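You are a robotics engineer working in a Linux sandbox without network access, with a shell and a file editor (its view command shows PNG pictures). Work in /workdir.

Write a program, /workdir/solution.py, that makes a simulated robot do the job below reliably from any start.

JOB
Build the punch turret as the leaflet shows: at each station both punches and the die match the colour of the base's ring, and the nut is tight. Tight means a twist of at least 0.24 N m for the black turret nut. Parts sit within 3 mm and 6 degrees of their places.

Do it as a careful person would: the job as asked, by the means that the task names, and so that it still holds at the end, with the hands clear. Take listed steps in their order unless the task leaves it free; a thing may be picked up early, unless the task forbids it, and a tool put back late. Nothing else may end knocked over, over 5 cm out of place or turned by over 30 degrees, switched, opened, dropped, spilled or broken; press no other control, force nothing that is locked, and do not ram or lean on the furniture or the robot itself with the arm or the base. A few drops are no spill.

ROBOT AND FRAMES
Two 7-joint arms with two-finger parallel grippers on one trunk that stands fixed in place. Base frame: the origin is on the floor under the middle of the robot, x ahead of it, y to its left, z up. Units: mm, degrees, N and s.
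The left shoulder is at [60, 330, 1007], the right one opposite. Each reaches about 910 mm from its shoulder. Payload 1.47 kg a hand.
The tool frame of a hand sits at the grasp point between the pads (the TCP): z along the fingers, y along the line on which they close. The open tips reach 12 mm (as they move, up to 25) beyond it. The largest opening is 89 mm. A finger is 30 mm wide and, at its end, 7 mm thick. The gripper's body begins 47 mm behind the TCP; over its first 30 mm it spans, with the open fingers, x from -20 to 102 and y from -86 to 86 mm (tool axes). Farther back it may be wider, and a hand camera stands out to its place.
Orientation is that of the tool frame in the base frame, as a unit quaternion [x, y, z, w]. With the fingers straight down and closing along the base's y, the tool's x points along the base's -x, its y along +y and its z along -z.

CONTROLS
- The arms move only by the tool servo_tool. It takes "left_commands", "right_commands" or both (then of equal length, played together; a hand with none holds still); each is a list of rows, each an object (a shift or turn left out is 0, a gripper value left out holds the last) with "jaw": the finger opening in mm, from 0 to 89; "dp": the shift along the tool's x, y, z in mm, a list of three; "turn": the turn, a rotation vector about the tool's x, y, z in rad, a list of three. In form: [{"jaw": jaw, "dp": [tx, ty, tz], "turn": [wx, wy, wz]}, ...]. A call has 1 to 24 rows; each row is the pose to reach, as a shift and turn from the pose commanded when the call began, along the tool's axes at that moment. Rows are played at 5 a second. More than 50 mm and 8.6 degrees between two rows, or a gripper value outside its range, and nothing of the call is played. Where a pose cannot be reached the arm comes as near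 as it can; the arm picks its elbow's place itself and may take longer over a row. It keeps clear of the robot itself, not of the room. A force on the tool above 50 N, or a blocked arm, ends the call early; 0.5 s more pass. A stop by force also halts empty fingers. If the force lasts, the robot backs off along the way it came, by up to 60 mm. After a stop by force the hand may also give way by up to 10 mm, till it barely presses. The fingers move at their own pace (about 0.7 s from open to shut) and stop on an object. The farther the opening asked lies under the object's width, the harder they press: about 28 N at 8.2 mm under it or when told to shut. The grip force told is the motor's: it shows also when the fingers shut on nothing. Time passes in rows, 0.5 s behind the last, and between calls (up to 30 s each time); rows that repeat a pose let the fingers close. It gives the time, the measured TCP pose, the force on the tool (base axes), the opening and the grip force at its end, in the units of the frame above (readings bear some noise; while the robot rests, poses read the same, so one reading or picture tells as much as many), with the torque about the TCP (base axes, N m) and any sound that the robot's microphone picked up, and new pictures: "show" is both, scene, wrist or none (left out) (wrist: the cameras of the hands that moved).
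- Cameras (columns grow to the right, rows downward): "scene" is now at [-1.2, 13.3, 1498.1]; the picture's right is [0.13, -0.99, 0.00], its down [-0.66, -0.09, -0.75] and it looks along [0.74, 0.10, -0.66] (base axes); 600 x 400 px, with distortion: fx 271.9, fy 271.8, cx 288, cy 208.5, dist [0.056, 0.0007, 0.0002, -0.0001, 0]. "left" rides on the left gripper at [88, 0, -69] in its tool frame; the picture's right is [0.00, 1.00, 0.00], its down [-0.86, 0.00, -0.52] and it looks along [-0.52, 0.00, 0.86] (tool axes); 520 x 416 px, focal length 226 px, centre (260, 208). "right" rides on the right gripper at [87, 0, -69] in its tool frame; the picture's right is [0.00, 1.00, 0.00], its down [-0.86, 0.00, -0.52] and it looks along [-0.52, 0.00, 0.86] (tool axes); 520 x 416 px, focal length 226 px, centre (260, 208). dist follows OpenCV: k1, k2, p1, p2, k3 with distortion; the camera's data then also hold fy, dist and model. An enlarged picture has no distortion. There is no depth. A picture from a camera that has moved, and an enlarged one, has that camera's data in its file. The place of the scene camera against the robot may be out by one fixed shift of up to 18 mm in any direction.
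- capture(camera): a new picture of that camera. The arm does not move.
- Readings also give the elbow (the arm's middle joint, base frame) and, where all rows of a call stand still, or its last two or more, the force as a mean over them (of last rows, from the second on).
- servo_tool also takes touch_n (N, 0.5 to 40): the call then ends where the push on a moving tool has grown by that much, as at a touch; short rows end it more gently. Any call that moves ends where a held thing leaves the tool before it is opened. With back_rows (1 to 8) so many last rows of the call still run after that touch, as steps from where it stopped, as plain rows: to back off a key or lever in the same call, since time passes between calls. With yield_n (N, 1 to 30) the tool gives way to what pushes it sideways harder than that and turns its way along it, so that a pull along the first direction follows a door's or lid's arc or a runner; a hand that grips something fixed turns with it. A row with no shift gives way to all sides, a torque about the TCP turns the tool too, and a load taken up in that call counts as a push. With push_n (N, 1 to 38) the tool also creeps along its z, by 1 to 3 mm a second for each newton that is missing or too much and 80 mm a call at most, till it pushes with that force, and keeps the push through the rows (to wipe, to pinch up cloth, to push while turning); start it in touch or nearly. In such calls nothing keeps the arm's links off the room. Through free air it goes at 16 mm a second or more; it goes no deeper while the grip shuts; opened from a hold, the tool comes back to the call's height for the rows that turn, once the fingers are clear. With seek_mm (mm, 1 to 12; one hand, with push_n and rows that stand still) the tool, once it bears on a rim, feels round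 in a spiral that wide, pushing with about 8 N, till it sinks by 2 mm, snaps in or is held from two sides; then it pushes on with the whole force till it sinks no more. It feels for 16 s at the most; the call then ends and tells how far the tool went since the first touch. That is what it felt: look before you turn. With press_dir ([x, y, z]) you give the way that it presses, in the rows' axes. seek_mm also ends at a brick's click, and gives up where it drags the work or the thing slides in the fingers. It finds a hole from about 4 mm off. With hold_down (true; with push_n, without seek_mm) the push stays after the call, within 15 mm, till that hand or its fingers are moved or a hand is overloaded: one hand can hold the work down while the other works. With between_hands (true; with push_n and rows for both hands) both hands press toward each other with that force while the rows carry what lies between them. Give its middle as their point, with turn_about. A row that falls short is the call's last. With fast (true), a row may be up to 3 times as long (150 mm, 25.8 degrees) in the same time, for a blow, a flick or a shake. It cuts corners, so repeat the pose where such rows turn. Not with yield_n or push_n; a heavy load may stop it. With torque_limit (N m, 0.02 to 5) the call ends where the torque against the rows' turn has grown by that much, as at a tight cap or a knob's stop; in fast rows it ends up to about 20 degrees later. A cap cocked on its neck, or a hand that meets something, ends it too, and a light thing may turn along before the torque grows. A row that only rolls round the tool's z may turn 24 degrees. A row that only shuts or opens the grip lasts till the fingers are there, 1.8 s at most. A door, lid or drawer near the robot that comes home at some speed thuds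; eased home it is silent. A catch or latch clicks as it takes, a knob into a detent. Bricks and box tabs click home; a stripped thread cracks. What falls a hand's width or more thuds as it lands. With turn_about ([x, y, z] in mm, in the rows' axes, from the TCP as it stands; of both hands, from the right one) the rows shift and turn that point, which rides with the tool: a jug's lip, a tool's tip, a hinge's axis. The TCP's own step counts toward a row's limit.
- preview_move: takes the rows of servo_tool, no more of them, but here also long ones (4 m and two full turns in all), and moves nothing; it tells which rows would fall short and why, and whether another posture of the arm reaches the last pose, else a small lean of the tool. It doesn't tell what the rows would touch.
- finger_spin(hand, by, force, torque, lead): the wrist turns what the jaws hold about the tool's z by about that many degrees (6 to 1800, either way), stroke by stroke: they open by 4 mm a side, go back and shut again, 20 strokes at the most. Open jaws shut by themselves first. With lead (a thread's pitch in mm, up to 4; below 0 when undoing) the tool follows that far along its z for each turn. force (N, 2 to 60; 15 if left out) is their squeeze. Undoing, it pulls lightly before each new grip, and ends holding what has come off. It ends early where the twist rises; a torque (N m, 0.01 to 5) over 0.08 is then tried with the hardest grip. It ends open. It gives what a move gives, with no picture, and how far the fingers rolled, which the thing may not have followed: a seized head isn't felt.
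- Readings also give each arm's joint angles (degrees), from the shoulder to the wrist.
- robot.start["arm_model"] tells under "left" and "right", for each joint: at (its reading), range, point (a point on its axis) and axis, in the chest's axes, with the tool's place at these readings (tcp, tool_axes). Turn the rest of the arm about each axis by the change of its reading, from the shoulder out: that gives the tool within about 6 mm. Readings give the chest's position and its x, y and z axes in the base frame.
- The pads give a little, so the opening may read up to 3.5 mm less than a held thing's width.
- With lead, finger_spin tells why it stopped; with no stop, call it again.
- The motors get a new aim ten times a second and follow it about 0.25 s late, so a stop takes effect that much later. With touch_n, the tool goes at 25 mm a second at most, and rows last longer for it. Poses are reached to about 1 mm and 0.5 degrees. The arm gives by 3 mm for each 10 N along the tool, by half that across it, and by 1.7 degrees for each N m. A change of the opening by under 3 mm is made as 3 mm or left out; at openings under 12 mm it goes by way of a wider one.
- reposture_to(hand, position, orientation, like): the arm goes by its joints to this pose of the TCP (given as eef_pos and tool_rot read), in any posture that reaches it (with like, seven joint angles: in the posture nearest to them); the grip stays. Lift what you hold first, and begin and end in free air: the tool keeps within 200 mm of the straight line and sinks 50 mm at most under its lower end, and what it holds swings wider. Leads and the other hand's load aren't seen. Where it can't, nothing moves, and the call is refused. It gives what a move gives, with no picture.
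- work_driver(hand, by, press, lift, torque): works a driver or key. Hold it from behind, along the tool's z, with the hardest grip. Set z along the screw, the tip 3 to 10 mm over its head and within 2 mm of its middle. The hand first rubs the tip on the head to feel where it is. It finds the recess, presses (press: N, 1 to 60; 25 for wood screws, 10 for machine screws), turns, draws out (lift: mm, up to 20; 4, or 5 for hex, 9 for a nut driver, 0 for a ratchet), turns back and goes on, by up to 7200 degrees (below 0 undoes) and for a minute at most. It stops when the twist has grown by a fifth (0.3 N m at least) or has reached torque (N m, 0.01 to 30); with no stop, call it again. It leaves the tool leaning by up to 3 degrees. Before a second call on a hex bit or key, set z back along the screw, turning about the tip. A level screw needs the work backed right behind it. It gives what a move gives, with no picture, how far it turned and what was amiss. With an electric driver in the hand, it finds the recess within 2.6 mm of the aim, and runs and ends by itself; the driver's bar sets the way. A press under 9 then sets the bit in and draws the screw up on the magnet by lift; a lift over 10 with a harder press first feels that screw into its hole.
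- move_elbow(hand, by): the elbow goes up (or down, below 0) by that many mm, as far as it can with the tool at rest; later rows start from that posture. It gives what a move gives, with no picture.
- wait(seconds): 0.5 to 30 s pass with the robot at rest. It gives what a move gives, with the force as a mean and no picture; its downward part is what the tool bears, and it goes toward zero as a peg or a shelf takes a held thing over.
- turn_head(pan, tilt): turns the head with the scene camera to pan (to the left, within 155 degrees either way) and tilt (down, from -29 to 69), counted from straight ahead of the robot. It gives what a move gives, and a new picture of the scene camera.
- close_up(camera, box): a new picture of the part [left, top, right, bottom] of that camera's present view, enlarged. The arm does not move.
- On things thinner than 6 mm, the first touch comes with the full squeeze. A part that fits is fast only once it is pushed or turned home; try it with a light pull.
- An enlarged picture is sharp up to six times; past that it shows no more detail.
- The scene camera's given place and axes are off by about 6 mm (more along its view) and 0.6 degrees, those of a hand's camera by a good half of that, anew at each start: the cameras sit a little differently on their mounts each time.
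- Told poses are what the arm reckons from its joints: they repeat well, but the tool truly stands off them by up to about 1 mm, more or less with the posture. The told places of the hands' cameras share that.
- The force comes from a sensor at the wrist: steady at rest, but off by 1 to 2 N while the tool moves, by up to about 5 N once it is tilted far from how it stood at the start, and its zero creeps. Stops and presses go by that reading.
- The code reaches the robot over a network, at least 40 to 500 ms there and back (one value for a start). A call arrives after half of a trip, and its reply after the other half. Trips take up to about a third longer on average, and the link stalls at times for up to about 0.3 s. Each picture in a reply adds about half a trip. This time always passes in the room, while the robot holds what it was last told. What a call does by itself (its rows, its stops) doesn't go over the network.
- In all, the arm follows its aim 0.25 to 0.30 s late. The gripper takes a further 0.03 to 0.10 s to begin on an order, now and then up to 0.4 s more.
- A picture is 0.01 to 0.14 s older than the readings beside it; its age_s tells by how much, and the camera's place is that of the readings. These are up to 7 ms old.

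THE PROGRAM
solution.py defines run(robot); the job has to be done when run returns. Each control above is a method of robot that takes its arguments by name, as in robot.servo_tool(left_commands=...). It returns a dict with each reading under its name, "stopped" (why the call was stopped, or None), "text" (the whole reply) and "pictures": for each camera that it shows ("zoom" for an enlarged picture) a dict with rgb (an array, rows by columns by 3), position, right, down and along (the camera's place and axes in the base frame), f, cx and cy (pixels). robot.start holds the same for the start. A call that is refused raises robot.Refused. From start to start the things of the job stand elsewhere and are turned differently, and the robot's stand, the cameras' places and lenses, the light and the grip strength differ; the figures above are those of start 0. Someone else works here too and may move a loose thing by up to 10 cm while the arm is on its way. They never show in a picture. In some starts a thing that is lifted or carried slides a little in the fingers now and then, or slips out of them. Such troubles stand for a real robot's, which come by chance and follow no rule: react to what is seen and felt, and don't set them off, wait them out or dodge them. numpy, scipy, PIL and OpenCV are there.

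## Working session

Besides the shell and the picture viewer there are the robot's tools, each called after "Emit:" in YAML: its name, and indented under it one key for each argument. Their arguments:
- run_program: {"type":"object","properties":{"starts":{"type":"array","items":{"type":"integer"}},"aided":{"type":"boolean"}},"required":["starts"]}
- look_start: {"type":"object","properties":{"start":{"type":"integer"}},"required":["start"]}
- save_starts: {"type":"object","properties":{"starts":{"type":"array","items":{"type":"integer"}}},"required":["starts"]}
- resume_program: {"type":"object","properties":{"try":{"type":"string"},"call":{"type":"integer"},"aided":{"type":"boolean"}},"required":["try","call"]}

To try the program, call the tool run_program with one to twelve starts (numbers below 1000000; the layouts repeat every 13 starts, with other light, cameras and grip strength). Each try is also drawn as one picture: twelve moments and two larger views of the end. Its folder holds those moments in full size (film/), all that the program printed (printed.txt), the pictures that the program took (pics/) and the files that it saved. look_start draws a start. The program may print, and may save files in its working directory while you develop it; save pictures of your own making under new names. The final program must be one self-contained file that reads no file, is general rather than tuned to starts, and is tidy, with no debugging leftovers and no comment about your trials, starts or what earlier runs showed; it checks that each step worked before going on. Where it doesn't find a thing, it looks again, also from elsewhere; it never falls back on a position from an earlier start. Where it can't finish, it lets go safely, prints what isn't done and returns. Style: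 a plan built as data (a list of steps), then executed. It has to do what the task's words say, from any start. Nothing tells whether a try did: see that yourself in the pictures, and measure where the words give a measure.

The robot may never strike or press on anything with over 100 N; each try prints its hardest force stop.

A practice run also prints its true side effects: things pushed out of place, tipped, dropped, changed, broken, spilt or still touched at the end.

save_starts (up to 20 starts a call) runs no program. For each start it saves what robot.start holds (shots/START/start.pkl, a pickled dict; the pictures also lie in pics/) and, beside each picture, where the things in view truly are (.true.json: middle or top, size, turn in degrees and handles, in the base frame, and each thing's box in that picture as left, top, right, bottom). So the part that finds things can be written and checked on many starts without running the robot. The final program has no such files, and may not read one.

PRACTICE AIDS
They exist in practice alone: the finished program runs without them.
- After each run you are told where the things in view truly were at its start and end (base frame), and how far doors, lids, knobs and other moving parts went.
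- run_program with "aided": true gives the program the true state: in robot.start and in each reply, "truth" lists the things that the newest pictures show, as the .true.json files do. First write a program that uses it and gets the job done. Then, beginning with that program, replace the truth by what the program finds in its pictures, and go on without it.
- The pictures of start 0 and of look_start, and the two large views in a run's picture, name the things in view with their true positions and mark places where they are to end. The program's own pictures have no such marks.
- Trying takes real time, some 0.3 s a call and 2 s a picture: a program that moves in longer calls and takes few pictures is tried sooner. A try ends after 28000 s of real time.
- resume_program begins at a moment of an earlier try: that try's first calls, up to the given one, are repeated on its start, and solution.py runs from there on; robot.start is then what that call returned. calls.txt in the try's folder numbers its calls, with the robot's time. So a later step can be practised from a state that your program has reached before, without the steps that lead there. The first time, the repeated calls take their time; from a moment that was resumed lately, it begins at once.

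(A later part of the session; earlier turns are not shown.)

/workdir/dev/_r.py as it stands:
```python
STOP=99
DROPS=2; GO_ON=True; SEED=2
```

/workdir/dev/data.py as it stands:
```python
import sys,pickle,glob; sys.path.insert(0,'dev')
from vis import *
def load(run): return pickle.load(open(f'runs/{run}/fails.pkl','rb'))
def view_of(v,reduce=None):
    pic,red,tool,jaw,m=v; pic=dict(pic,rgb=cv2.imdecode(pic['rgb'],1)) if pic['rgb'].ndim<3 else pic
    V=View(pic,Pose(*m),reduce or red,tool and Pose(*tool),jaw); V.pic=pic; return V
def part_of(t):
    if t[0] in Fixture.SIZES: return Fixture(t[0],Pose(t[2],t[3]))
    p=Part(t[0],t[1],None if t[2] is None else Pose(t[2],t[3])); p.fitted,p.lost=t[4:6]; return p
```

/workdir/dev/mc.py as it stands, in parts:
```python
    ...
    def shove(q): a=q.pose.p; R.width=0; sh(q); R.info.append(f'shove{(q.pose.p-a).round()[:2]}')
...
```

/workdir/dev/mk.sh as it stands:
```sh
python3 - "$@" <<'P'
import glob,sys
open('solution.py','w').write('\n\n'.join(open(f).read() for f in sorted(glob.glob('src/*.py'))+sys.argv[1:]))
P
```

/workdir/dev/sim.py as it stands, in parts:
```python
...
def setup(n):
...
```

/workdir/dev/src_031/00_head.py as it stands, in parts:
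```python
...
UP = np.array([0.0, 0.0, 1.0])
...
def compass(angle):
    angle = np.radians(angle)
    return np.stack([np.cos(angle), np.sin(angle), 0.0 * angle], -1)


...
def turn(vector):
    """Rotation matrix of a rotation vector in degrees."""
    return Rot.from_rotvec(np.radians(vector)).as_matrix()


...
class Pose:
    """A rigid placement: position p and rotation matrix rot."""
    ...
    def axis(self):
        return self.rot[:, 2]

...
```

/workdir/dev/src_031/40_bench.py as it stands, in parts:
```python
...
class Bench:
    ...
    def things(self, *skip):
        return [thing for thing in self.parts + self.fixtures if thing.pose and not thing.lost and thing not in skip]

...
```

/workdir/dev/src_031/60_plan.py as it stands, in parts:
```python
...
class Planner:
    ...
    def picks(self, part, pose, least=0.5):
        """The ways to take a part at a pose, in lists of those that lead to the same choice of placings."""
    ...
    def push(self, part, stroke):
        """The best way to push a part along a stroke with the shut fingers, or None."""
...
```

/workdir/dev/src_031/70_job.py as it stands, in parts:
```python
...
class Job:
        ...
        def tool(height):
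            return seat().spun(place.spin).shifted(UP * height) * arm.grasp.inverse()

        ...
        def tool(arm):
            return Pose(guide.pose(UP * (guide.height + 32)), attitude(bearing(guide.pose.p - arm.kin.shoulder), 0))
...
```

```bash
cd /workdir && cat dev/b2.py; cat > dev/c17.py <<'E'
from b2 import *
import sim,time
r='030_start34'; E=[e for e in load(r) if e['tag']=='hunt']
e=[e for e in E if e['own'][0][0]=='die'][-8]
for e in E:
    if e['own'][0][0]=='die' and e['own'][0][1]=='green': last=e
e=last
R,job=sim.setup(34%13); B=job.bench
B.parts=[part_of(p) for p in e['parts']]; B.base=B.parts[0]; B.fixtures=[part_of(p) for p in e['fixtures']]; B.leaflet=B.fixtures[-1]
p=B.parts[e['idx'][0]]; p.lost=False
rot=turn(UP*-119)@turn([0,90,0]); p.pose=Pose(np.array([760.3,-119.8,904.8])-rot[:,2]*11,rot)
for t in B.things(): print(t.kind,t.colour,t.pose.p.round(),round(t.pose.yaw),round(t.pose.lean))
print(len(list(job.planner.picks(p,p.pose))))
t=time.time(); s=job.planner.shove(p); print(s and (s.cost,s.tool.p,s.tool.axis,s.stroke),time.time()-t)
for a in range(0,360,30):
    s=job.planner.push(p,compass(a)*45); print(a,s and (round(s.cost,1),s.tool.p.round(),s.tool.axis.round(2)))
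E
python3 dev/c17.py
```

```text
"""shape fit: python3 dev/b2.py kind"""
from data import *
import glob,os
RUNS=[os.path.basename(os.path.dirname(f)) for f in sorted(glob.glob('runs/*/fails.pkl')) if os.path.basename(os.path.dirname(f))>='026']
def items(kind,runs=RUNS,upright=True):
    out=[]
    for r in runs:
        for e in load(r):
            if e['tag']!='match' or e['own'][0][0]!=kind or not e['truth'] or e['views'][0][2] is None: continue
            own=part_of(e['own'][0]); T=[t for t in conv(e['truth']) if (t.kind,t.colour)==(own.kind,own.colour)]
            if not T: continue
            t=min(T,key=lambda t:length(t.middle-own.middle))
            if length(t.middle-own.middle)>30 or upright and t.t['tilt']>0: continue
            t.pose.p[2]=(sum(t.t['foot_top_z'])/2+t.t['centre'][2])/2-t.height/2
            if kind in PLATES: t.pose=Pose(t.pose.p).spun(own.pose.yaw)
            v=view_of(e['views'][0]); oth=[part_of(p) for i,p in enumerate(e['parts']) if i not in e['idx'] and p[2] is not None and not p[5]]+[part_of(p) for p in e['fixtures']]
            s,d=v.best_shift([t],oth,3.5); t.pose=t.pose.shifted(d); z=t.pose.p[2]
            align([t],[v],oth,(2,2,.01,.01,.01,1),2); v.maps={}
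            out.append((r,e['no'],v,t,oth))
    return out
def fit(I,shp,D,fixed=(),rounds=(1,.8,.6,.6,.6)):
    names=[k for k in D if k not in fixed]
    for win in rounds:
        A=np.eye(len(names))*2.; g=np.zeros(len(names)); sh=[]
        for r,no,v,q,oth in I:
            q.shape=shp(D,q.colour); f0=align([q],[v],oth,(1,1,.01,.01,.01,.3),1); sh.append(f0.share)
            P,pl,w,f=v.measure([q],oth,win)
            if len(P)<20: continue
            eye=v.camera.p; E0=q.edges(eye)[:,:3]; sel=np.array([np.argmin(((E0-p)**2).sum(1)) for p in P]); miss=(pl*(P-eye)).sum(1); J=[]
            for nm in names:
                D[nm]+=1e-5; q.shape=shp(D,q.colour); E1=q.edges(eye)[:,:3]; D[nm]-=1e-5
                J.append((pl*(E1-E0)[sel]).sum(1)/1e-5 if len(E1)==len(E0) else np.zeros(len(P)))
            q.shape=shp(D,q.colour); J=np.array(J).T; J[:,abs(J).max(0)>20]=0
            t=f*w/(1+(miss/max(.25,win/2))**2)**2/.3**2/4; W=pl*t[:,None]; K=np.linalg.inv(pl.T@W+np.diag([1,1,1/.4**2]))
            A+=J.T@(J*t[:,None])-J.T@W@K@W.T@J; g-=J.T@(t*miss)-J.T@W@K@W.T@miss
        x=np.linalg.solve(A,g)
        for n,d in zip(names,x): D[n]+=d
    sd=np.sqrt(np.diag(np.linalg.inv(A))); print(' '.join(f'{k}={D[k]:.2f}({s:.2f})' for k,s in zip(names,sd)),'share',np.mean(sh).round(3),np.min(sh).round(2))
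def free(I,slack=STANDING,show=True):
    R=[]
    for r,no,v,q,oth in I:
        c=q.at(q.pose); c.shape=q.shape; f=align([c],[v],oth,slack,2.5); R.append((c.pose.p[2]-q.pose.p[2],c.pose.lean,f.share,length((c.pose.p-q.pose.p)[:2])))
    R=np.array(R)
    if show: print(' '.join(f'{no}:{a:.1f}/{b:.1f}/{s:.2f}' for (r,no,*_),(a,b,s,_) in zip(I,R)))
    print('dz mean %.2f sd %.2f max %.2f | lean mean %.2f max %.2f | xy mean %.2f max %.2f| share %.2f min %.2f'%(R[:,0].mean(),R[:,0].std(),abs(R[:,0]).max(),R[:,1].mean(),R[:,1].max(),R[:,3].mean(),R[:,3].max(),R[:,2].mean(),R[:,2].min()))
def show(I,nos,H=700):
    ims=[]
    for r,no,v,q,oth in I:
        if (r,no) in nos or no in nos and r==nos[0]:
            rgb=v.pic['rgb']; s=rgb.shape[1]/v.size[0]; P=(v.project(q.pose(q.hull()))+.5)*s
            lo=np.int32(np.maximum(P.min(0)-15,0)); hi=np.int32(P.max(0)+15)
            im=rgb[lo[1]:hi[1],lo[0]:hi[0],::-1]; k=H/im.shape[0]; im=np.ascontiguousarray(cv2.resize(im,None,fx=k,fy=k,interpolation=cv2.INTER_CUBIC)[:H])
            P,pl,w,f=v.measure([q],oth,.9); miss=(pl*(P-v.camera.p)).sum(1); g=max(.3,.5*v.pixel_size(q.middle))
            for u,ok in zip(((v.project(P)+.5)*s-lo)*k-.5,(f>.5)&(abs(miss)<1.5*g)): cv2.circle(im,(int(u[0]*8),int(u[1]*8)),18,(0,255,255) if ok else (255,60,0),-1,cv2.LINE_AA,3)
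            cv2.putText(im,str(no),(4,20),0,.6,(0,0,255),2); ims.append(im)
    cv2.imwrite('dev/a.png',np.hstack(ims))
base None [581. 100. 890.] -3 0
die table None [581. 100. 969.] -4 0
guide None [721. 293. 900.] 0 0
spacer None [856. 252. 900.] 0 0
nut None [854. 331. 900.] 0 0
lower punch red [546.  69. 904.] 32 0
lower punch green [549. 135. 904.] -8 0
lower punch red [616. 131. 904.] -48 0
lower punch green [612.  65. 904.] 32 0
die red [ 496. -229.  898.] 0 0
die green [ 766. -110.  905.] -119 90
die red [ 517. -170.  898.] 0 0
die green [558. -53. 898.] 0 0
upper punch red [ 668. -223.  898.] 0 0
upper punch green [ 709. -106.  898.] 0 0
upper punch red [ 647. -282.  898.] 0 0
upper punch green [ 688. -164.  898.] 0 0
board None [685. 293. 890.] 0 0
rack plate None [ 598. -166.  890.] -19 0
lower block None [ 598. -166.  890.] -19 0
upper block None [ 678. -194.  890.] -19 0
leaflet None [875. -38. 891.] 4 24
0
None 13.966489315032959
0 None
30 None
60 None
90 (np.float64(21.5), array([ 760., -175.,  925.]), array([ 0.  ,  0.64, -0.77]))
120 None
150 None
180 None
210 None
240 None
270 None
300 None
330 None
```

```bash
cd /workdir && printf 'STOP=99\nDROPS=2; GO_ON=True; SEED=3\n' > dev/_r.py && sh dev/mk.sh dev/spy.py dev/_r.py && python3 -c "import solution"
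```

```text
(no output)
```

Emit:
run_program:
  starts: [39,41,42,44,45,46,48,49]
  aided: true

```text
start 39: the program ran to its end; ended at 1422 s after 863 calls; force stops 0; side effects: none; picture: runs/031_start39/film.png
truly, at the start (base frame, mm): turret base middle [602.0, 111.0, 998.0], turned -90.0 degrees; silver die table middle [546.0, 345.0, 924.0], turned -96.0 degrees; blue punch guide middle [715.0, 328.0, 918.0], turned -96.0 degrees; brass turret spacer middle [845.0, 275.0, 921.0], turned -96.0 degrees; green lower punch middle [596.0, -91.0, 943.0], turned -98.0 degrees; green die middle [522.0, -80.0, 909.0], turned -98.0 degrees; green upper punch middle [680.0, -103.0, 945.0], turned -98.0 degrees; red lower punch middle [578.0, -213.0, 943.0], turned -98.0 degrees; red die middle [504.0, -202.0, 909.0], turned -98.0 degrees; red upper punch middle [662.0, -225.0, 945.0], turned -98.0 degrees; green lower punch middle [587.0, -152.0, 943.0], turned -98.0 degrees; green die middle [513.0, -141.0, 909.0], turned -98.0 degrees; green upper punch middle [671.0, -164.0, 945.0], turned -98.0 degrees; red lower punch middle [569.0, -275.0, 943.0], turned -98.0 degrees; red die middle [495.0, -264.0, 909.0], turned -98.0 degrees; red upper punch middle [654.0, -287.0, 945.0], turned -98.0 degrees
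truly, at the end (base frame, mm): turret base middle [575.0, 93.0, 998.0], turned -94.0 degrees; silver die table middle [574.0, 93.0, 993.0], turned -94.0 degrees; blue punch guide middle [574.0, 93.0, 1078.0], turned -94.0 degrees; brass turret spacer middle [575.0, 93.0, 1039.0], turned -99.0 degrees; green lower punch middle [544.0, 129.0, 949.0], turned -92.0 degrees; green die middle [544.0, 128.0, 992.0], turned -94.0 degrees; green upper punch middle [544.0, 128.0, 1045.0], turned -149.0 degrees; red lower punch middle [610.0, 124.0, 949.0], turned -169.0 degrees; red die middle [610.0, 124.0, 992.0], turned -150.0 degrees; red upper punch middle [539.0, 62.0, 1045.0], turned -70.0 degrees; green lower punch middle [606.0, 58.0, 949.0], turned -3.0 degrees; green die middle [606.0, 58.0, 992.0], turned -39.0 degrees; green upper punch middle [606.0, 58.0, 1045.0], turned -80.0 degrees; red lower punch middle [539.0, 63.0, 949.0], turned -108.0 degrees; red die middle [539.0, 62.0, 992.0], turned -109.0 degrees; red upper punch middle [610.0, 125.0, 1045.0], turned -105.0 degrees
drops [5, 16]
Setback the base is not where it was
Setback the green lower punch slipped out of the right hand
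Setback the nut slipped out of the left hand
built

start 41: the program ran to its end; ended at 1331 s after 841 calls; force stops 0; side effects: none; picture: runs/031_start41/film.png
truly, at the start (base frame, mm): turret base middle [585.0, 110.0, 998.0], turned -87.0 degrees; silver die table middle [513.0, 306.0, 924.0], turned -87.0 degrees; blue punch guide middle [683.0, 315.0, 918.0], turned -87.0 degrees; brass turret spacer middle [820.0, 281.0, 921.0], turned -87.0 degrees; green lower punch middle [588.0, -76.0, 943.0], turned -88.0 degrees; green die middle [513.0, -79.0, 909.0], turned -88.0 degrees; green upper punch middle [673.0, -72.0, 945.0], turned -88.0 degrees; red lower punch middle [593.0, -200.0, 943.0], turned -88.0 degrees; red die middle [518.0, -202.0, 909.0], turned -88.0 degrees; red upper punch middle [678.0, -196.0, 945.0], turned -88.0 degrees; green lower punch middle [591.0, -138.0, 943.0], turned -88.0 degrees; green die middle [516.0, -140.0, 909.0], turned -88.0 degrees; green upper punch middle [676.0, -134.0, 945.0], turned -88.0 degrees; red lower punch middle [596.0, -261.0, 943.0], turned -88.0 degrees; red die middle [521.0, -264.0, 909.0], turned -88.0 degrees; red upper punch middle [681.0, -258.0, 945.0], turned -88.0 degrees
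truly, at the end (base frame, mm): turret base middle [577.0, 100.0, 998.0], turned -92.0 degrees; silver die table middle [577.0, 100.0, 993.0], turned -92.0 degrees; blue punch guide middle [578.0, 100.0, 1078.0], turned -92.0 degrees; brass turret spacer middle [578.0, 100.0, 1039.0], turned -94.0 degrees; green lower punch middle [546.0, 135.0, 949.0], turned -90.0 degrees; green die middle [546.0, 135.0, 992.0], turned -105.0 degrees; green upper punch middle [546.0, 135.0, 1045.0], turned -133.0 degrees; red lower punch middle [612.0, 133.0, 949.0], turned -155.0 degrees; red die middle [612.0, 132.0, 992.0], turned -149.0 degrees; red upper punch middle [543.0, 69.0, 1045.0], turned -105.0 degrees; green die middle [609.0, 66.0, 992.0], turned -41.0 degrees; green upper punch middle [609.0, 66.0, 1045.0], turned -71.0 degrees; red lower punch middle [543.0, 69.0, 949.0], turned -119.0 degrees; red die middle [542.0, 69.0, 992.0], turned -69.0 degrees; red upper punch middle [612.0, 132.0, 1045.0], turned -132.0 degrees; black turret nut middle [577.0, 100.0, 1104.0], turned 63.0 degrees
drops [7, 11]
Setback the red lower punch slipped out of the right hand
Setback the green die slipped out of the left hand
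Setback the red die is not where it was
built

start 42: the program ran to its end; ended at 1227 s after 841 calls; force stops 0; side effects: none; picture: runs/031_start42/film.png
truly, at the start (base frame, mm): turret base middle [645.0, 85.0, 998.0], turned -73.0 degrees; silver die table middle [549.0, 346.0, 924.0], turned -95.0 degrees; blue punch guide middle [718.0, 331.0, 918.0], turned -95.0 degrees; brass turret spacer middle [849.0, 279.0, 921.0], turned -95.0 degrees; green lower punch middle [581.0, -88.0, 943.0], turned -95.0 degrees; green die middle [506.0, -81.0, 909.0], turned -95.0 degrees; green upper punch middle [666.0, -96.0, 945.0], turned -95.0 degrees; red lower punch middle [569.0, -211.0, 943.0], turned -95.0 degrees; red die middle [495.0, -204.0, 909.0], turned -95.0 degrees; red upper punch middle [654.0, -219.0, 945.0], turned -95.0 degrees; green lower punch middle [575.0, -150.0, 943.0], turned -95.0 degrees; green die middle [501.0, -143.0, 909.0], turned -95.0 degrees; green upper punch middle [660.0, -158.0, 945.0], turned -95.0 degrees; red lower punch middle [564.0, -273.0, 943.0], turned -95.0 degrees; red die middle [489.0, -266.0, 909.0], turned -95.0 degrees; red upper punch middle [648.0, -281.0, 945.0], turned -95.0 degrees
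truly, at the end (base frame, mm): turret base middle [575.0, 97.0, 998.0], turned -93.0 degrees; silver die table middle [575.0, 97.0, 993.0], turned -93.0 degrees; blue punch guide middle [576.0, 98.0, 1078.0], turned -93.0 degrees; brass turret spacer middle [576.0, 97.0, 1039.0], turned -98.0 degrees; green lower punch middle [544.0, 132.0, 949.0], turned -89.0 degrees; green die middle [545.0, 132.0, 992.0], turned -98.0 degrees; green upper punch middle [544.0, 132.0, 1045.0], turned -145.0 degrees; red lower punch middle [541.0, 66.0, 949.0], turned -64.0 degrees; red die middle [611.0, 128.0, 992.0], turned -152.0 degrees; red upper punch middle [540.0, 66.0, 1045.0], turned -82.0 degrees; green lower punch middle [607.0, 62.0, 949.0], turned -3.0 degrees; green die middle [607.0, 62.0, 992.0], turned -93.0 degrees; green upper punch middle [607.0, 63.0, 1045.0], turned 176.0 degrees; red lower punch middle [611.0, 128.0, 949.0], turned 27.0 degrees; red die middle [541.0, 66.0, 992.0], turned -107.0 degrees; red upper punch middle [611.0, 128.0, 1045.0], turned -130.0 degrees
drops [7, 19]
Setback the red lower punch slipped out of the right hand
Setback no hand can get at the red lower punch
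Setback the green upper punch slipped out of the right hand
built

start 44: the program ran to its end; ended at 1458 s after 895 calls; force stops 0; side effects: none; picture: runs/031_start44/film.png
truly, at the start (base frame, mm): turret base middle [663.0, 91.0, 998.0], turned -99.0 degrees; silver die table middle [563.0, 316.0, 924.0], turned -87.0 degrees; blue punch guide middle [733.0, 324.0, 918.0], turned -87.0 degrees; brass turret spacer middle [870.0, 291.0, 921.0], turned -87.0 degrees; green lower punch middle [561.0, -84.0, 943.0], turned -88.0 degrees; green die middle [486.0, -88.0, 909.0], turned -88.0 degrees; green upper punch middle [646.0, -81.0, 945.0], turned -88.0 degrees; red lower punch middle [566.0, -208.0, 943.0], turned -88.0 degrees; red die middle [491.0, -211.0, 909.0], turned -88.0 degrees; red upper punch middle [651.0, -205.0, 945.0], turned -88.0 degrees; green lower punch middle [563.0, -146.0, 943.0], turned -88.0 degrees; green die middle [489.0, -150.0, 909.0], turned -88.0 degrees; green upper punch middle [648.0, -143.0, 945.0], turned -88.0 degrees; red lower punch middle [569.0, -270.0, 943.0], turned -88.0 degrees; red die middle [494.0, -273.0, 909.0], turned -88.0 degrees; red upper punch middle [653.0, -267.0, 945.0], turned -88.0 degrees
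truly, at the end (base frame, mm): turret base middle [583.0, 96.0, 998.0], turned -94.0 degrees; silver die table middle [583.0, 96.0, 993.0], turned -94.0 degrees; blue punch guide middle [584.0, 96.0, 1078.0], turned -94.0 degrees; brass turret spacer middle [583.0, 96.0, 1039.0], turned -90.0 degrees; green lower punch middle [553.0, 131.0, 949.0], turned -98.0 degrees; green die middle [552.0, 131.0, 992.0], turned -83.0 degrees; green upper punch middle [552.0, 132.0, 1045.0], turned -135.0 degrees; red lower punch middle [619.0, 127.0, 949.0], turned -156.0 degrees; red die middle [619.0, 127.0, 992.0], turned -147.0 degrees; red upper punch middle [548.0, 66.0, 1045.0], turned -149.0 degrees; green lower punch middle [614.0, 61.0, 949.0], turned -21.0 degrees; green die middle [614.0, 61.0, 992.0], turned -43.0 degrees; green upper punch middle [614.0, 61.0, 1045.0], turned -63.0 degrees; red lower punch middle [548.0, 65.0, 949.0], turned -97.0 degrees; red die middle [548.0, 65.0, 992.0], turned -97.0 degrees; red upper punch middle [619.0, 127.0, 1045.0], turned -79.0 degrees
drops [19, 21]
Setback the green upper punch slipped out of the right hand
Setback the red upper punch slipped out of the right hand
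Setback the red upper punch does not sit right
built

start 45: the program ran to its end; ended at 1679 s after 927 calls; force stops 0; side effects: none; picture: runs/031_start45/film.png
truly, at the start (base frame, mm): turret base middle [584.0, 109.0, 998.0], turned -113.0 degrees; silver die table middle [527.0, 321.0, 924.0], turned -81.0 degrees; blue punch guide middle [695.0, 347.0, 918.0], turned -81.0 degrees; brass turret spacer middle [834.0, 329.0, 921.0], turned -81.0 degrees; green lower punch middle [555.0, -62.0, 943.0], turned -88.0 degrees; green die middle [480.0, -65.0, 909.0], turned -88.0 degrees; green upper punch middle [640.0, -59.0, 945.0], turned -88.0 degrees; red lower punch middle [560.0, -186.0, 943.0], turned -88.0 degrees; red die middle [485.0, -189.0, 909.0], turned -88.0 degrees; red upper punch middle [645.0, -183.0, 945.0], turned -88.0 degrees; green lower punch middle [557.0, -124.0, 943.0], turned -88.0 degrees; green die middle [482.0, -127.0, 909.0], turned -88.0 degrees; green upper punch middle [642.0, -121.0, 945.0], turned -88.0 degrees; red lower punch middle [562.0, -248.0, 943.0], turned -88.0 degrees; red die middle [487.0, -251.0, 909.0], turned -88.0 degrees; red upper punch middle [647.0, -244.0, 945.0], turned -88.0 degrees
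truly, at the end (base frame, mm): turret base middle [573.0, 107.0, 998.0], turned -93.0 degrees; silver die table middle [752.0, 80.0, 915.0], turned -129.0 degrees; blue punch guide middle [695.0, 347.0, 918.0], turned -81.0 degrees; brass turret spacer middle [834.0, 329.0, 921.0], turned -81.0 degrees; green lower punch middle [542.0, 142.0, 949.0], turned -78.0 degrees; green die middle [481.0, -64.0, 909.0], turned -88.0 degrees; green upper punch middle [641.0, -58.0, 945.0], turned -88.0 degrees; red lower punch middle [607.0, 139.0, 949.0], turned -156.0 degrees; red die middle [486.0, -188.0, 909.0], turned -88.0 degrees; red upper punch middle [646.0, -182.0, 945.0], turned -88.0 degrees; green lower punch middle [604.0, 73.0, 949.0], turned -110.0 degrees; green die middle [483.0, -126.0, 909.0], turned -88.0 degrees; green upper punch middle [644.0, -120.0, 945.0], turned -88.0 degrees; red lower punch middle [538.0, 76.0, 949.0], turned -57.0 degrees; red die middle [488.0, -250.0, 909.0], turned -88.0 degrees; red upper punch middle [648.0, -244.0, 945.0], turned -88.0 degrees
drops [11, 15]
Setback the views of the left hand camera do not agree
Setback the die table cannot be fitted as it was held
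Setback the die table is nowhere to be seen
Setback the die table is nowhere to be seen
Setback the die table is nowhere to be seen
Setback the die table is nowhere to be seen
NOT DONE fit the die table

start 46: the program ran to its end; ended at 1331 s after 832 calls; force stops 0; side effects: none; picture: runs/031_start46/film.png
truly, at the start (base frame, mm): turret base middle [619.0, 105.0, 998.0], turned -85.0 degrees; silver die table middle [564.0, 327.0, 924.0], turned -84.0 degrees; blue punch guide middle [733.0, 345.0, 918.0], turned -84.0 degrees; brass turret spacer middle [872.0, 320.0, 921.0], turned -84.0 degrees; green lower punch middle [615.0, -73.0, 943.0], turned -103.0 degrees; green die middle [542.0, -55.0, 909.0], turned -103.0 degrees; green upper punch middle [697.0, -93.0, 945.0], turned -103.0 degrees; red lower punch middle [586.0, -193.0, 943.0], turned -103.0 degrees; red die middle [513.0, -176.0, 909.0], turned -103.0 degrees; red upper punch middle [669.0, -213.0, 945.0], turned -103.0 degrees; green lower punch middle [600.0, -133.0, 943.0], turned -103.0 degrees; green die middle [527.0, -116.0, 909.0], turned -103.0 degrees; green upper punch middle [683.0, -153.0, 945.0], turned -103.0 degrees; red lower punch middle [572.0, -254.0, 943.0], turned -103.0 degrees; red die middle [499.0, -236.0, 909.0], turned -103.0 degrees; red upper punch middle [654.0, -273.0, 945.0], turned -103.0 degrees
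truly, at the end (base frame, mm): turret base middle [580.0, 104.0, 998.0], turned -92.0 degrees; silver die table middle [580.0, 103.0, 993.0], turned -92.0 degrees; blue punch guide middle [580.0, 104.0, 1078.0], turned -92.0 degrees; brass turret spacer middle [581.0, 103.0, 1039.0], turned -96.0 degrees; green lower punch middle [548.0, 138.0, 949.0], turned -99.0 degrees; green die middle [548.0, 138.0, 992.0], turned -137.0 degrees; green upper punch middle [548.0, 137.0, 1045.0], turned -148.0 degrees; red lower punch middle [615.0, 135.0, 949.0], turned -171.0 degrees; red die middle [615.0, 136.0, 992.0], turned -174.0 degrees; red upper punch middle [546.0, 72.0, 1045.0], turned -77.0 degrees; green lower punch middle [612.0, 69.0, 949.0], turned 5.0 degrees; green die middle [612.0, 69.0, 992.0], turned -92.0 degrees; green upper punch middle [613.0, 69.0, 1045.0], turned -74.0 degrees; red lower punch middle [546.0, 72.0, 949.0], turned -71.0 degrees; red die middle [546.0, 72.0, 992.0], turned -92.0 degrees; red upper punch middle [615.0, 136.0, 1045.0], turned -135.0 degrees
drops [6, 18]
Setback the green lower punch slipped out of the left hand
Setback the red upper punch slipped out of the left hand
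built

start 48: the program ran to its end; ended at 225 s after 162 calls; force stops 0; side effects: none; picture: runs/031_start48/film.png
truly, at the start (base frame, mm): turret base middle [652.0, 86.0, 998.0], turned -96.0 degrees; silver die table middle [507.0, 307.0, 924.0], turned -87.0 degrees; blue punch guide middle [676.0, 316.0, 918.0], turned -87.0 degrees; brass turret spacer middle [813.0, 283.0, 921.0], turned -87.0 degrees; green lower punch middle [574.0, -102.0, 943.0], turned -92.0 degrees; green die middle [499.0, -99.0, 909.0], turned -92.0 degrees; green upper punch middle [659.0, -105.0, 945.0], turned -92.0 degrees; red lower punch middle [569.0, -225.0, 943.0], turned -92.0 degrees; red die middle [494.0, -223.0, 909.0], turned -92.0 degrees; red upper punch middle [654.0, -229.0, 945.0], turned -92.0 degrees; green lower punch middle [571.0, -164.0, 943.0], turned -92.0 degrees; green die middle [497.0, -161.0, 909.0], turned -92.0 degrees; green upper punch middle [656.0, -167.0, 945.0], turned -92.0 degrees; red lower punch middle [567.0, -287.0, 943.0], turned -92.0 degrees; red die middle [492.0, -285.0, 909.0], turned -92.0 degrees; red upper punch middle [652.0, -291.0, 945.0], turned -92.0 degrees
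truly, at the end (base frame, mm): turret base middle [652.0, 86.0, 998.0], turned -96.0 degrees; silver die table middle [507.0, 307.0, 924.0], turned -87.0 degrees; blue punch guide middle [676.0, 316.0, 918.0], turned -87.0 degrees; brass turret spacer middle [813.0, 283.0, 921.0], turned -87.0 degrees; green lower punch middle [574.0, -102.0, 943.0], turned -92.0 degrees; green die middle [499.0, -99.0, 909.0], turned -92.0 degrees; green upper punch middle [659.0, -105.0, 945.0], turned -92.0 degrees; red lower punch middle [569.0, -225.0, 943.0], turned -92.0 degrees; red die middle [494.0, -223.0, 909.0], turned -92.0 degrees; red upper punch middle [654.0, -229.0, 945.0], turned -92.0 degrees; green lower punch middle [571.0, -164.0, 943.0], turned -92.0 degrees; green die middle [497.0, -161.0, 909.0], turned -92.0 degrees; green upper punch middle [656.0, -167.0, 945.0], turned -92.0 degrees; red lower punch middle [567.0, -287.0, 943.0], turned -92.0 degrees; red die middle [492.0, -285.0, 909.0], turned -92.0 degrees; red upper punch middle [652.0, -291.0, 945.0], turned -92.0 degrees
drops [5, 8]
Setback the base is not where it was
Setback the base is not where it was
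Setback the base is not where it was
Setback the base is not where it was
Setback the base is not where it was
NOT DONE find the parts

start 49: the program ran to its end; ended at 1413 s after 825 calls; force stops 0; side effects: none; picture: runs/031_start49/film.png
truly, at the start (base frame, mm): turret base middle [616.0, 100.0, 998.0], turned -87.0 degrees; silver die table middle [544.0, 371.0, 924.0], turned -100.0 degrees; blue punch guide middle [711.0, 340.0, 918.0], turned -100.0 degrees; brass turret spacer middle [836.0, 277.0, 921.0], turned -100.0 degrees; green lower punch middle [576.0, -54.0, 943.0], turned -82.0 degrees; green die middle [502.0, -65.0, 909.0], turned -82.0 degrees; green upper punch middle [660.0, -42.0, 945.0], turned -82.0 degrees; red lower punch middle [594.0, -177.0, 943.0], turned -82.0 degrees; red die middle [520.0, -188.0, 909.0], turned -82.0 degrees; red upper punch middle [678.0, -164.0, 945.0], turned -82.0 degrees; green lower punch middle [585.0, -115.0, 943.0], turned -82.0 degrees; green die middle [511.0, -126.0, 909.0], turned -82.0 degrees; green upper punch middle [669.0, -103.0, 945.0], turned -82.0 degrees; red lower punch middle [603.0, -238.0, 943.0], turned -82.0 degrees; red die middle [529.0, -249.0, 909.0], turned -82.0 degrees; red upper punch middle [687.0, -226.0, 945.0], turned -82.0 degrees
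truly, at the end (base frame, mm): turret base middle [580.0, 100.0, 998.0], turned -92.0 degrees; silver die table middle [580.0, 100.0, 993.0], turned -92.0 degrees; blue punch guide middle [580.0, 100.0, 1078.0], turned -92.0 degrees; brass turret spacer middle [580.0, 100.0, 1039.0], turned -103.0 degrees; green lower punch middle [549.0, 134.0, 949.0], turned -84.0 degrees; green die middle [548.0, 134.0, 992.0], turned -92.0 degrees; green upper punch middle [548.0, 134.0, 1045.0], turned -147.0 degrees; red lower punch middle [615.0, 132.0, 949.0], turned -150.0 degrees; red die middle [615.0, 132.0, 992.0], turned -147.0 degrees; red upper punch middle [546.0, 68.0, 1045.0], turned -112.0 degrees; green lower punch middle [612.0, 65.0, 949.0], turned -94.0 degrees; green die middle [612.0, 65.0, 992.0], turned -93.0 degrees; green upper punch middle [612.0, 66.0, 1045.0], turned -73.0 degrees; red lower punch middle [545.0, 68.0, 949.0], turned -88.0 degrees; red die middle [545.0, 68.0, 992.0], turned -100.0 degrees; red upper punch middle [615.0, 132.0, 1045.0], turned -136.0 degrees
drops [18, 20]
Setback the red upper punch slipped out of the right hand
Setback the green upper punch slipped out of the left hand
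built
```

```bash
cd /workdir; cut -c1-210 runs/031_start48/log.txt | head -50; echo; cut -c1-200 runs/031_start45/log.txt | sed -n '1,30p'; echo ...; awk '/== 9 /{f=1} f' runs/031_start45/log.txt | cut -c1-230 | head -50
```

```text
== 0 calibrate the right hand camera #0 t0 real0
  [0] #13 base 0.97/741  d [ 2.7  4.7 -2.8] lean0.3 yaw-6.0 err[ 4.8  2.  -4.1] tilt0 dyaw0.0
  [1] #17 base 0.98/828  d [-0.4 -4.3 -3.1] lean0.2 yaw-6.0 err[ 3.5 -2.5 -3.1] tilt0 dyaw0.0
  [2] #22 base 0.99/847  d [-3.1  8.4 -3. ] lean0.2 yaw-6.0 err[ 0.8  5.5 -3. ] tilt0 dyaw-0.0
  [3] #26 base 0.99/769  d [ 3.9 -3.1 -3.2] lean0.2 yaw-6.0 err[ 4.5  2.4 -3.2] tilt0 dyaw0.0
  [4] #30 base 0.99/937  d [ 0.  -3.  -4.2] lean0.2 yaw-6.0 err[ 4.4 -0.4 -4.2] tilt0 dyaw-0.0
   OFF #32 right dt2.3 way74 off13 [ 32.   6.   3.  91.  20.  61. -26.] -> [  32.   -4.  -17.  122.   74.   43. -100.] got [  19.   -4.   -4.  122.   75.   44. -100.] at [ 577.  -82. 1076.] None | 
  [5] #34 base 0.99/811  d [-1.1  5.4 -2. ] lean0.2 yaw-6.0 err[ 3.5  4.7 -2. ] tilt0 dyaw-0.0
  mount [-1.   2.7 -4.7] [-0.19 -0.06 -0.07] err[-0.   0.7 -0. ] tilt0 dyaw0.1
== 1 calibrate the left hand camera #34 t50 real63
  [6] #40 base 0.99/890  d [-3.2  0.9 -0. ] lean0.1 yaw-5.6 err[-3.1  1.9 -0. ] tilt0 dyaw0.4
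  [7] #43 base 0.99/846  d [ 3.6  1.9 -1.3] lean0.2 yaw-5.7 err[ 0.8  3.5 -1.3] tilt0 dyaw0.3
  [8] #48 base 0.98/748  d [-3.4 -5.7 -1.1] lean0.3 yaw-5.7 err[-3.4 -1.9 -1.1] tilt0 dyaw0.3
  [9] #52 base 0.99/849  d [ 0.2  4.1 -1. ] lean0.2 yaw-5.6 err[-2.7  2.3 -1. ] tilt0 dyaw0.4
  [10] #56 base 0.97/764  d [1.7 1.3 0.1] lean0.2 yaw-5.6 err[-1.1  3.6  0.1] tilt0 dyaw0.4
  [11] #60 base 0.99/827  d [-2.  -3.4 -1.4] lean0.3 yaw-5.7 err[-3.3  0.2 -1.4] tilt0 dyaw0.3
  mount [ 0.5 -4.2  0.2] [-0.06  0.03  0.13] err[ 0.4 -0.3  0. ] tilt0 dyaw0.3
== 2 find the parts #60 t91 real104
  [12] #65 base 0.39/-181 NO d [ 12.   -1.  -10.6] lean0.2 yaw-6.3 err[ 12.9  -1.4 -10.6] tilt0 dyaw-0.3
  [13] hunt #72 base [(0.92, 742, [652, 86, 998], 0), (0.92, 741, [652, 86, 998], 0)] [([652, 86, 998], 0)]
  [14] hunt #75 base [(0.99, 906, [652, 86, 998], 0), (0.99, 906, [652, 86, 998], 0)] [([652, 86, 998], 0)]
  [15] hunt #78 base [(0.99, 871, [653, 85, 998], 0), (0.99, 871, [653, 86, 998], 0)] [([652, 86, 998], 0)]
  confirm True [653.  85. 998.] lean0 dir0 err[ 0.6 -0.5  0.3] tilt0 dyaw0.3
SETBACK #78 t113 the base is not where it was
  [16] #85 base 0.39/-175 NO d [ 9.5 -0.9 -9.2] lean0.2 yaw-6.2 err[10.4 -1.6 -8.9] tilt0 dyaw-0.2
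  [17] hunt #92 base [(0.9, 720, [653, 86, 998], 0), (0.9, 719, [653, 86, 998], 0)] [([652, 86, 998], 0)]
  [18] hunt #95 base [(0.99, 905, [652, 86, 998], 0), (0.99, 905, [652, 86, 998], 0)] [([652, 86, 998], 0)]
  [19] hunt #98 base [(0.99, 869, [653, 86, 998], 0), (0.99, 869, [653, 86, 998], 0)] [([652, 86, 998], 0)]
  confirm True [653.  86. 999.] lean0 dir0 err[ 0.7 -0.4  1.1] tilt0 dyaw0.3
SETBACK #98 t139 the base is not where it was
  [20] #105 base 0.37/-198 NO d [ 11.4  -1.  -11.5] lean0.3 yaw-6.3 err[ 12.6  -1.4 -10.4] tilt0 dyaw-0.3
  [21] hunt #112 base [(0.93, 754, [653, 86, 998], 0), (0.92, 752, [653, 86, 998], 0)] [([652, 86, 998], 0)]
  [22] hunt #115 base [(0.99, 903, [653, 86, 998], 0), (0.99, 900, [652, 86, 998], 0)] [([652, 86, 998], 0)]
  [23] hunt #118 base [(0.99, 871, [652, 86, 998], 0), (0.99, 871, [652, 86, 998], 0)] [([652, 86, 998], 0)]
  confirm True [652.  86. 998.] lean0 dir0 err[ 0.5 -0.3  0.1] tilt0 dyaw0.3
SETBACK #118 t165 the base is not where it was
  [24] #125 base 0.38/-190 NO d [ 12.1  -1.  -10.8] lean0.2 yaw-6.3 err[ 12.9  -1.3 -10.7] tilt0 dyaw-0.3
  [25] hunt #132 base [(0.91, 729, [653, 86, 998], 0), (0.91, 725, [653, 86, 998], 0)] [([652, 86, 998], 0)]
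  [26] hunt #135 base [(0.99, 897, [653, 86, 998], 0), (0.99, 897, [653, 86, 998], 0)] [([652, 86, 998], 0)]
  [27] hunt #138 base [(0.99, 870, [652, 86, 998], 0), (0.99, 870, [652, 86, 998], 0)] [([652, 86, 998], 0)]
  confirm True [653.  86. 998.] lean0 dir0 err[ 0.6 -0.4  0.4] tilt0 dyaw0.3
SETBACK #138 t191 the base is not where it was
  [28] #145 base 0.38/-185 NO d [ 9.6 -1.  -9.3] lean0.2 yaw-6.2 err[10.5 -1.6 -8.9] tilt0 dyaw-0.2
  [29] hunt #152 base [(0.92, 740, [653, 86, 997], 0), (0.92, 740, [653, 86, 997], 0)] [([652, 86, 998], 0)]
  [30] hunt #155 base [(0.99, 903, [652, 86, 998], 0), (0.99, 902, [652, 86, 998], 0)] [([652, 86, 998], 0)]
  [31] hunt #158 base [(0.99, 872, [653, 85, 998], 0), (0.99, 872, [653, 85, 998], 0)] [([652, 86, 998], 0)]
  confirm True [653.  86. 999.] lean0 dir0 err[ 0.6 -0.5  0.9] tilt0 dyaw0.3
SETBACK #158 t217 the base is not where it was

== 0 calibrate the right hand camera #0 t0 real0
  [0] #13 base 0.99/876  d [-8.6 -2.2 -2.8] lean0.2 yaw-22.7 err[ 0.6 -4.3 -0.8] tilt0 dyaw0.3
  [1] #18 base 0.99/858  d [-1.8  1.2 -0.8] lean0.3 yaw-22.6 err[-1.1 -3.7 -0.8] tilt0 dyaw0.4
  [2] #23 base 0.99/796  d [ 3.9  1.7 -1.3] lean0.3 yaw-22.7 err[ 2.3 -1.1 -1.3] tilt0 dyaw0.3
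  [3] #27 base 0.99/818  d [-1.5 -2.1 -0.8] lean0.3 yaw-22.7 err[ 1.2 -3.4 -0.8] tilt0 dyaw0.3
  [4] #34 base 1.00/844  d [-2.2 -0.4 -0.9] lean0.3 yaw-22.7 err[-0.9 -4.1 -0.9] tilt0 dyaw0.3
  [5] #38 base 0.98/809  d [ 3.3  0.7 -1.2] lean0.3 yaw-22.7 err[ 2.  -2.8 -1.2] tilt0 dyaw0.3
  mount [-2.1  0.5 -0.5] [ 0.31 -0.05  0.06] err[ 0.1 -1.6 -0. ] tilt0 dyaw0.3
== 1 calibrate the left hand camera #38 t54 real72
  [6] #43 base 0.99/915  d [ 1.1 -0.5  2.7] lean0.6 yaw-22.6 err[ 0.2 -2.9  2.7] tilt0 dyaw0.4
  [7] #46 base 0.99/811  d [-5.9  1.6 -0.3] lean0.4 yaw-22.6 err[-4.6 -1.2 -0.3] tilt0 dyaw0.4
  [8] #51 base 0.99/790  d [ 7.6 -5.2  4.3] lean0.6 yaw-23.1 err[ 1.7 -6.   4.3] tilt0 dyaw-0.1
  [9] #56 base 0.99/859  d [-6.1 -1.   3.1] lean0.4 yaw-23.1 err[-4.  -6.9  3.1] tilt0 dyaw-0.1
  [10] #60 base 1.00/861  d [2.5 6.7 0.5] lean0.4 yaw-22.4 err[-1.3 -0.6  0.5] tilt0 dyaw0.6
SETBACK #60 t85 the views of the left hand camera do not agree
  [11] #65 base 0.99/914  d [ 1.8 -1.9  2.8] lean0.6 yaw-22.6 err[ 0.2 -2.7  2.8] tilt0 dyaw0.4
  [12] #68 base 0.99/812  d [-5.7  1.5 -0.2] lean0.4 yaw-22.6 err[-4.6 -1.2 -0.2] tilt0 dyaw0.4
  [13] #73 base 0.99/789  d [ 7.8 -5.5  4.4] lean0.6 yaw-23.1 err[ 1.9 -6.1  4.4] tilt0 dyaw-0.1
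  [14] #78 base 0.99/855  d [-6.2 -0.8  3.1] lean0.4 yaw-23.1 err[-3.9 -6.8  3.1] tilt0 dyaw-0.1
  [15] #82 base 1.00/862  d [2.2 6.8 0.7] lean0.4 yaw-22.4 err[-1.4 -0.6  0.7] tilt0 dyaw0.6
  mount [-13.4  -0.2   3.2] [0.09 1.3  1.58] err[ 1.3 -0.1 -0. ] tilt0 dyaw-1.4
== 2 find the parts #82 t116 real141
  [16] #86 base 0.97/693  d [ 1.  -3.5  8.6] lean0.5 yaw-22.5 err[ 1.4 -3.6  8.6] tilt0 dyaw0.5
  weak stock die table Fit(evidence=np.float64(-22.364840047095527), share=np.float64(0.4692497010906817))
  weak stock guide Fit(evidence=np.float64(50.77284976312717), share=np.float64(0.5823745863244231))
  weak stock spacer Fit(evidence=np.float64(-3.598940515462317), share=np.float64(0.4909235982357193))
  weak stock green lower punch Fit(evidence=np.float64(21.771056492992557), share=np.float64(0.5532714368673843))
  weak stock red lower punch Fit(evidence=np.float64(25.860721061579625), share=np.float64(0.5640953736714722))
  weak stock green lower punch Fit(evidence=np.float64(16.32463487017381), share=np.float64(0.5392535028286644))
  fixtures [('board', [666.0, 341.0], 8.2), ('rack plate', [555.0, -154.0], 1.2), ('leaflet', [880.0, -41.0], -1.7)]
...
== 9 fit the die table #299 t360 real478
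  [69] #304 die table 0.59/57  d [-1.4  5.  -2.2] lean0.3 yaw6.8 err[ 2.5  5.9 -1.6] tilt0 dyaw-2.2
  [70] #307 die table 0.64/71  d [ 0.2  0.8 -0.1] lean0.5 yaw7.6 err[ 2.6  6.8 -1.6] tilt0 dyaw-1.4
  grip left w36.0 h-23 c6.6 [  8 -17  -7 149  73  15 -89]
  [71] #313 die table 0.65/67  d [4.4 7.9 0.3] lean0.6 yaw8.3 err[ 2.9  6.7 -2.2] tilt0 dyaw-1.7
SETBACK #323 t393 the die table cannot be fitted as it was held
  [72] hunt #331 die table [(0.69, 136, [756, 81, 913], 1), (0.37, -91, [755, 82, 922], 13)] [([752, 80, 915], 0)]
  [73] hunt #334 die table [(0.67, 124, [754, 81, 914], 1), (0.47, -24, [754, 81, 913], 4)] [([752, 80, 915], 0)]
  [74] hunt #339 die table [(0.57, 55, [753, 78, 915], 1), (0.38, -95, [753, 78, 915], 1)] [([752, 80, 915], 0)]
  confirm False
  [75] hunt #351 die table [(0.47, -16, [750, 78, 915], 0), (0.47, -16, [749, 78, 915], 0)] [([752, 80, 915], 0)]
  [76] hunt #355 die table [(0.68, 130, [754, 81, 914], 1), (0.4, -79, [754, 81, 913], 7)] [([752, 80, 915], 0)]
  [77] hunt #360 die table [(0.57, 50, [753, 78, 915], 1), (0.37, -98, [753, 78, 915], 1)] [([752, 80, 915], 0)]
  confirm False
  [78] hunt #365 die table [] [([752, 80, 915], 0)]
  [79] hunt #369 die table [(0.45, -20, [696, 350, 918], 2)] [([752, 80, 915], 0)]
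  confirm False
  [80] hunt #372 die table [(0.76, 175, [754, 83, 913], 1), (0.76, 174, [754, 83, 913], 1)] [([752, 80, 915], 0)]
  [81] hunt #376 die table [] [([752, 80, 915], 0)]
  [82] hunt #379 die table [] [([752, 80, 915], 0)]
  confirm False
  [83] hunt #384 die table [(0.62, 92, [753, 79, 913], 0), (0.41, -65, [752, 78, 913], 0)] [([752, 80, 915], 0)]
  [84] hunt #390 die table [(0.66, 115, [749, 83, 916], 1), (0.65, 115, [749, 83, 916], 1)] [([752, 80, 915], 0)]
  [85] hunt #393 die table [] [([752, 80, 915], 0)]
  [86] hunt #398 die table [(0.64, 97, [750, 78, 915], 1), (0.55, 38, [750, 78, 915], 1)] [([752, 80, 915], 0)]
  [87] hunt #402 die table [(0.55, 40, [760, 77, 910], 0), (0.41, -70, [760, 77, 910], 0)] [([752, 80, 915], 0)]
  [88] hunt #405 die table [] [([752, 80, 915], 0)]
  [89] hunt #409 die table [] [([752, 80, 915], 0)]
  [90] hunt #414 die table [] [([752, 80, 915], 0)]
  [91] hunt #418 die table [] [([752, 80, 915], 0)]
  [92] hunt #424 die table [] [([752, 80, 915], 0)]
  [93] hunt #429 die table [] [([752, 80, 915], 0)]
  [94] hunt #433 die table [] [([752, 80, 915], 0)]
  [95] hunt #437 die table [] [([752, 80, 915], 0)]
  [96] hunt #441 die table [] [([752, 80, 915], 0)]
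  [97] hunt #446 die table [] [([752, 80, 915], 0)]
  [98] hunt #451 die table [] [([752, 80, 915], 0)]
  [99] hunt #456 die table [] [([752, 80, 915], 0)]
  [100] hunt #461 die table [] [([752, 80, 915], 0)]
  [101] hunt #465 die table [] [([752, 80, 915], 0)]
  [102] hunt #469 die table [] [([752, 80, 915], 0)]
  [103] hunt #473 die table [] [([752, 80, 915], 0)]
  [104] hunt #476 die table [] [([752, 80, 915], 0)]
  [105] hunt #479 die table [] [([752, 80, 915], 0)]
SETBACK #479 t718 the die table is nowhere to be seen
  [106] hunt #488 die table [(0.68, 131, [755, 81, 913], 1)] [([752, 80, 915], 0)]
  [107] hunt #491 die table [(0.68, 131, [754, 81, 914], 1), (0.42, -63, [754, 81, 912], 7)] [([752, 80, 915], 0)]
  [108] hunt #495 die table [(0.63, 102, [753, 79, 911], 0), (0.38, -91, [753, 79, 911], 0)] [([752, 80, 915], 0)]
  confirm False
  [109] hunt #505 die table [(0.47, -16, [750, 78, 915], 0), (0.47, -18, [750, 78, 915], 0)] [([752, 80, 915], 0)]
```

```bash
cd /workdir && cut -c1-200 runs/031_start39/log.txt | sed -n '1,32p'; cat dev/ims.py; cat dev/data.py
```

```text
== 0 calibrate the right hand camera #0 t0 real0
  [0] #12 base 0.99/804  d [-2.7 -8.5 -3.8] lean0.2 yaw-0.3 err[-0.2 -1.3 -3.7] tilt0 dyaw-0.3
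  [1] #17 base 0.39/-176 NO d [-31.8  -5.4  -4.3] lean0.3 yaw-1.2 err[ 0.6 66.8 -4.3] tilt0 dyaw-0.2
SETBACK #17 t27 the base is not where it was
  [2] #32 base 0.99/823  d [-3.7 -8.  -4. ] lean0.2 yaw-1.4 err[-0.6 -0.6 -4.1] tilt0 dyaw-0.4
  [3] #38 base 0.99/836  d [ 0.1  0.1 -5. ] lean0.3 yaw-1.2 err[-1.1  0.1 -5. ] tilt0 dyaw-0.2
  [4] #44 base 0.98/855  d [ 1.1  1.5 -4.5] lean0.1 yaw-1.5 err[ 0.4  1.4 -4.5] tilt0 dyaw-0.5
  [5] #50 base 0.99/782  d [-0.7 -0.3 -5.4] lean0.4 yaw-1.4 err[ 0.1  0.4 -5.4] tilt0 dyaw-0.4
  [6] #54 base 1.00/939  d [-1.7 -1.1 -7.4] lean0.2 yaw-1.4 err[-1.4 -0.3 -7.4] tilt0 dyaw-0.4
  [7] #58 base 0.99/805  d [ 3.   1.8 -3.4] lean0.2 yaw-1.4 err[ 1.   1.4 -3.4] tilt0 dyaw-0.4
  mount [-0.7 -0.9 -4.3] [ 0.09 -0.12  0.03] err[-0.7  1.6  0. ] tilt0 dyaw-0.4
== 1 calibrate the left hand camera #58 t91 real107
  [8] #64 base 0.98/832  d [ 1.8 -0.9 -2.2] lean0.3 yaw-1.3 err[ 0.6  0.9 -2.1] tilt0 dyaw-0.3
  [9] #67 base 0.99/854  d [-0.6 -1.1 -2. ] lean0.1 yaw-1.4 err[ 0.5 -0.1 -2. ] tilt0 dyaw-0.4
  [10] #73 base 0.99/792  d [ 0.8  1.2 -1.3] lean0.3 yaw-1.3 err[ 0.7  0.7 -1.3] tilt0 dyaw-0.3
  [11] #80 base 0.99/802  d [ 0.3 -0.4 -1.9] lean0.3 yaw-1.4 err[ 1.1  0.5 -1.9] tilt0 dyaw-0.4
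  [12] #84 base 0.99/853  d [-0.7 -0.1 -2.4] lean0.1 yaw-1.4 err[ 0.8  0.5 -2.4] tilt0 dyaw-0.4
  mount [-0.2  0.2 -1.8] [-0.    0.04  0.02] err[0.6 0.7 0. ] tilt0 dyaw-0.4
== 2 find the parts #84 t135 real149
  [13] #90 base 0.96/713  d [ 2.6  7.2 -0.2] lean0.2 yaw-0.7 err[ 3.   7.7 -0.2] tilt0 dyaw0.3
  weak stock die table Fit(evidence=np.float64(-26.067407587873788), share=np.float64(0.463614302451396))
  weak stock guide Fit(evidence=np.float64(48.68072458972597), share=np.float64(0.5791536020459078))
  weak stock spacer Fit(evidence=np.float64(6.879266783285033), share=np.float64(0.5173112551069993))
  weak stock red lower punch Fit(evidence=np.float64(35.22356730221665), share=np.float64(0.5857304288744674))
  weak stock green lower punch Fit(evidence=np.float64(34.93222146397105), share=np.float64(0.5836298562802276))
  weak stock red lower punch Fit(evidence=np.float64(27.650223382790756), share=np.float64(0.5682138986526397))
  weak stock green lower punch Fit(evidence=np.float64(26.14055164534625), share=np.float64(0.5628384305361462))
  fixtures [('board', [680.0, 332.0], -5.6), ('rack plate', [584.0, -182.0], -8.2), ('leaflet', [819.0, 1.0], -10.3)]
== 3 bring the base within reach #92 t137 real173
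  [14] #96 base 0.97/448  d [-0.3 -0.8 -0.8] lean0.2 yaw-1.5 err[ 0.5  0.3 -0.8] tilt0 dyaw-0.5
  [15] #99 base 0.98/258  d [ 0.4 -0.2 -0.2] lean0.4 yaw-1.5 err[ 1.1  0.5 -1. ] tilt0 dyaw-0.5
  grip left w20.0 h-92 c3.2 [  19   16  -10  108   70   70 -118]
import sys,pickle,cv2,numpy as np
I=pickle.load(open(f'runs/{sys.argv[1]}/ims.pkl','rb')); ims=[cv2.imdecode(I[int(i)],1) for i in sys.argv[2:]]; cols=min(4,len(ims))
while len(ims)%cols: ims.append(np.zeros_like(ims[0]))
cv2.imwrite('dev/a.png',np.vstack([np.hstack(ims[i:i+cols]) for i in range(0,len(ims),cols)]))
import sys,pickle,glob; sys.path.insert(0,'dev')
from vis import *
def load(run): return pickle.load(open(f'runs/{run}/fails.pkl','rb'))
def view_of(v,reduce=None):
    pic,red,tool,jaw,m=v; pic=dict(pic,rgb=cv2.imdecode(pic['rgb'],1)) if pic['rgb'].ndim<3 else pic
    V=View(pic,Pose(*m),reduce or red,tool and Pose(*tool),jaw); V.pic=pic; return V
def part_of(t):
    if t[0] in Fixture.SIZES: return Fixture(t[0],Pose(t[2],t[3]))
    p=Part(t[0],t[1],None if t[2] is None else Pose(t[2],t[3])); p.fitted,p.lost=t[4:6]; return p
```

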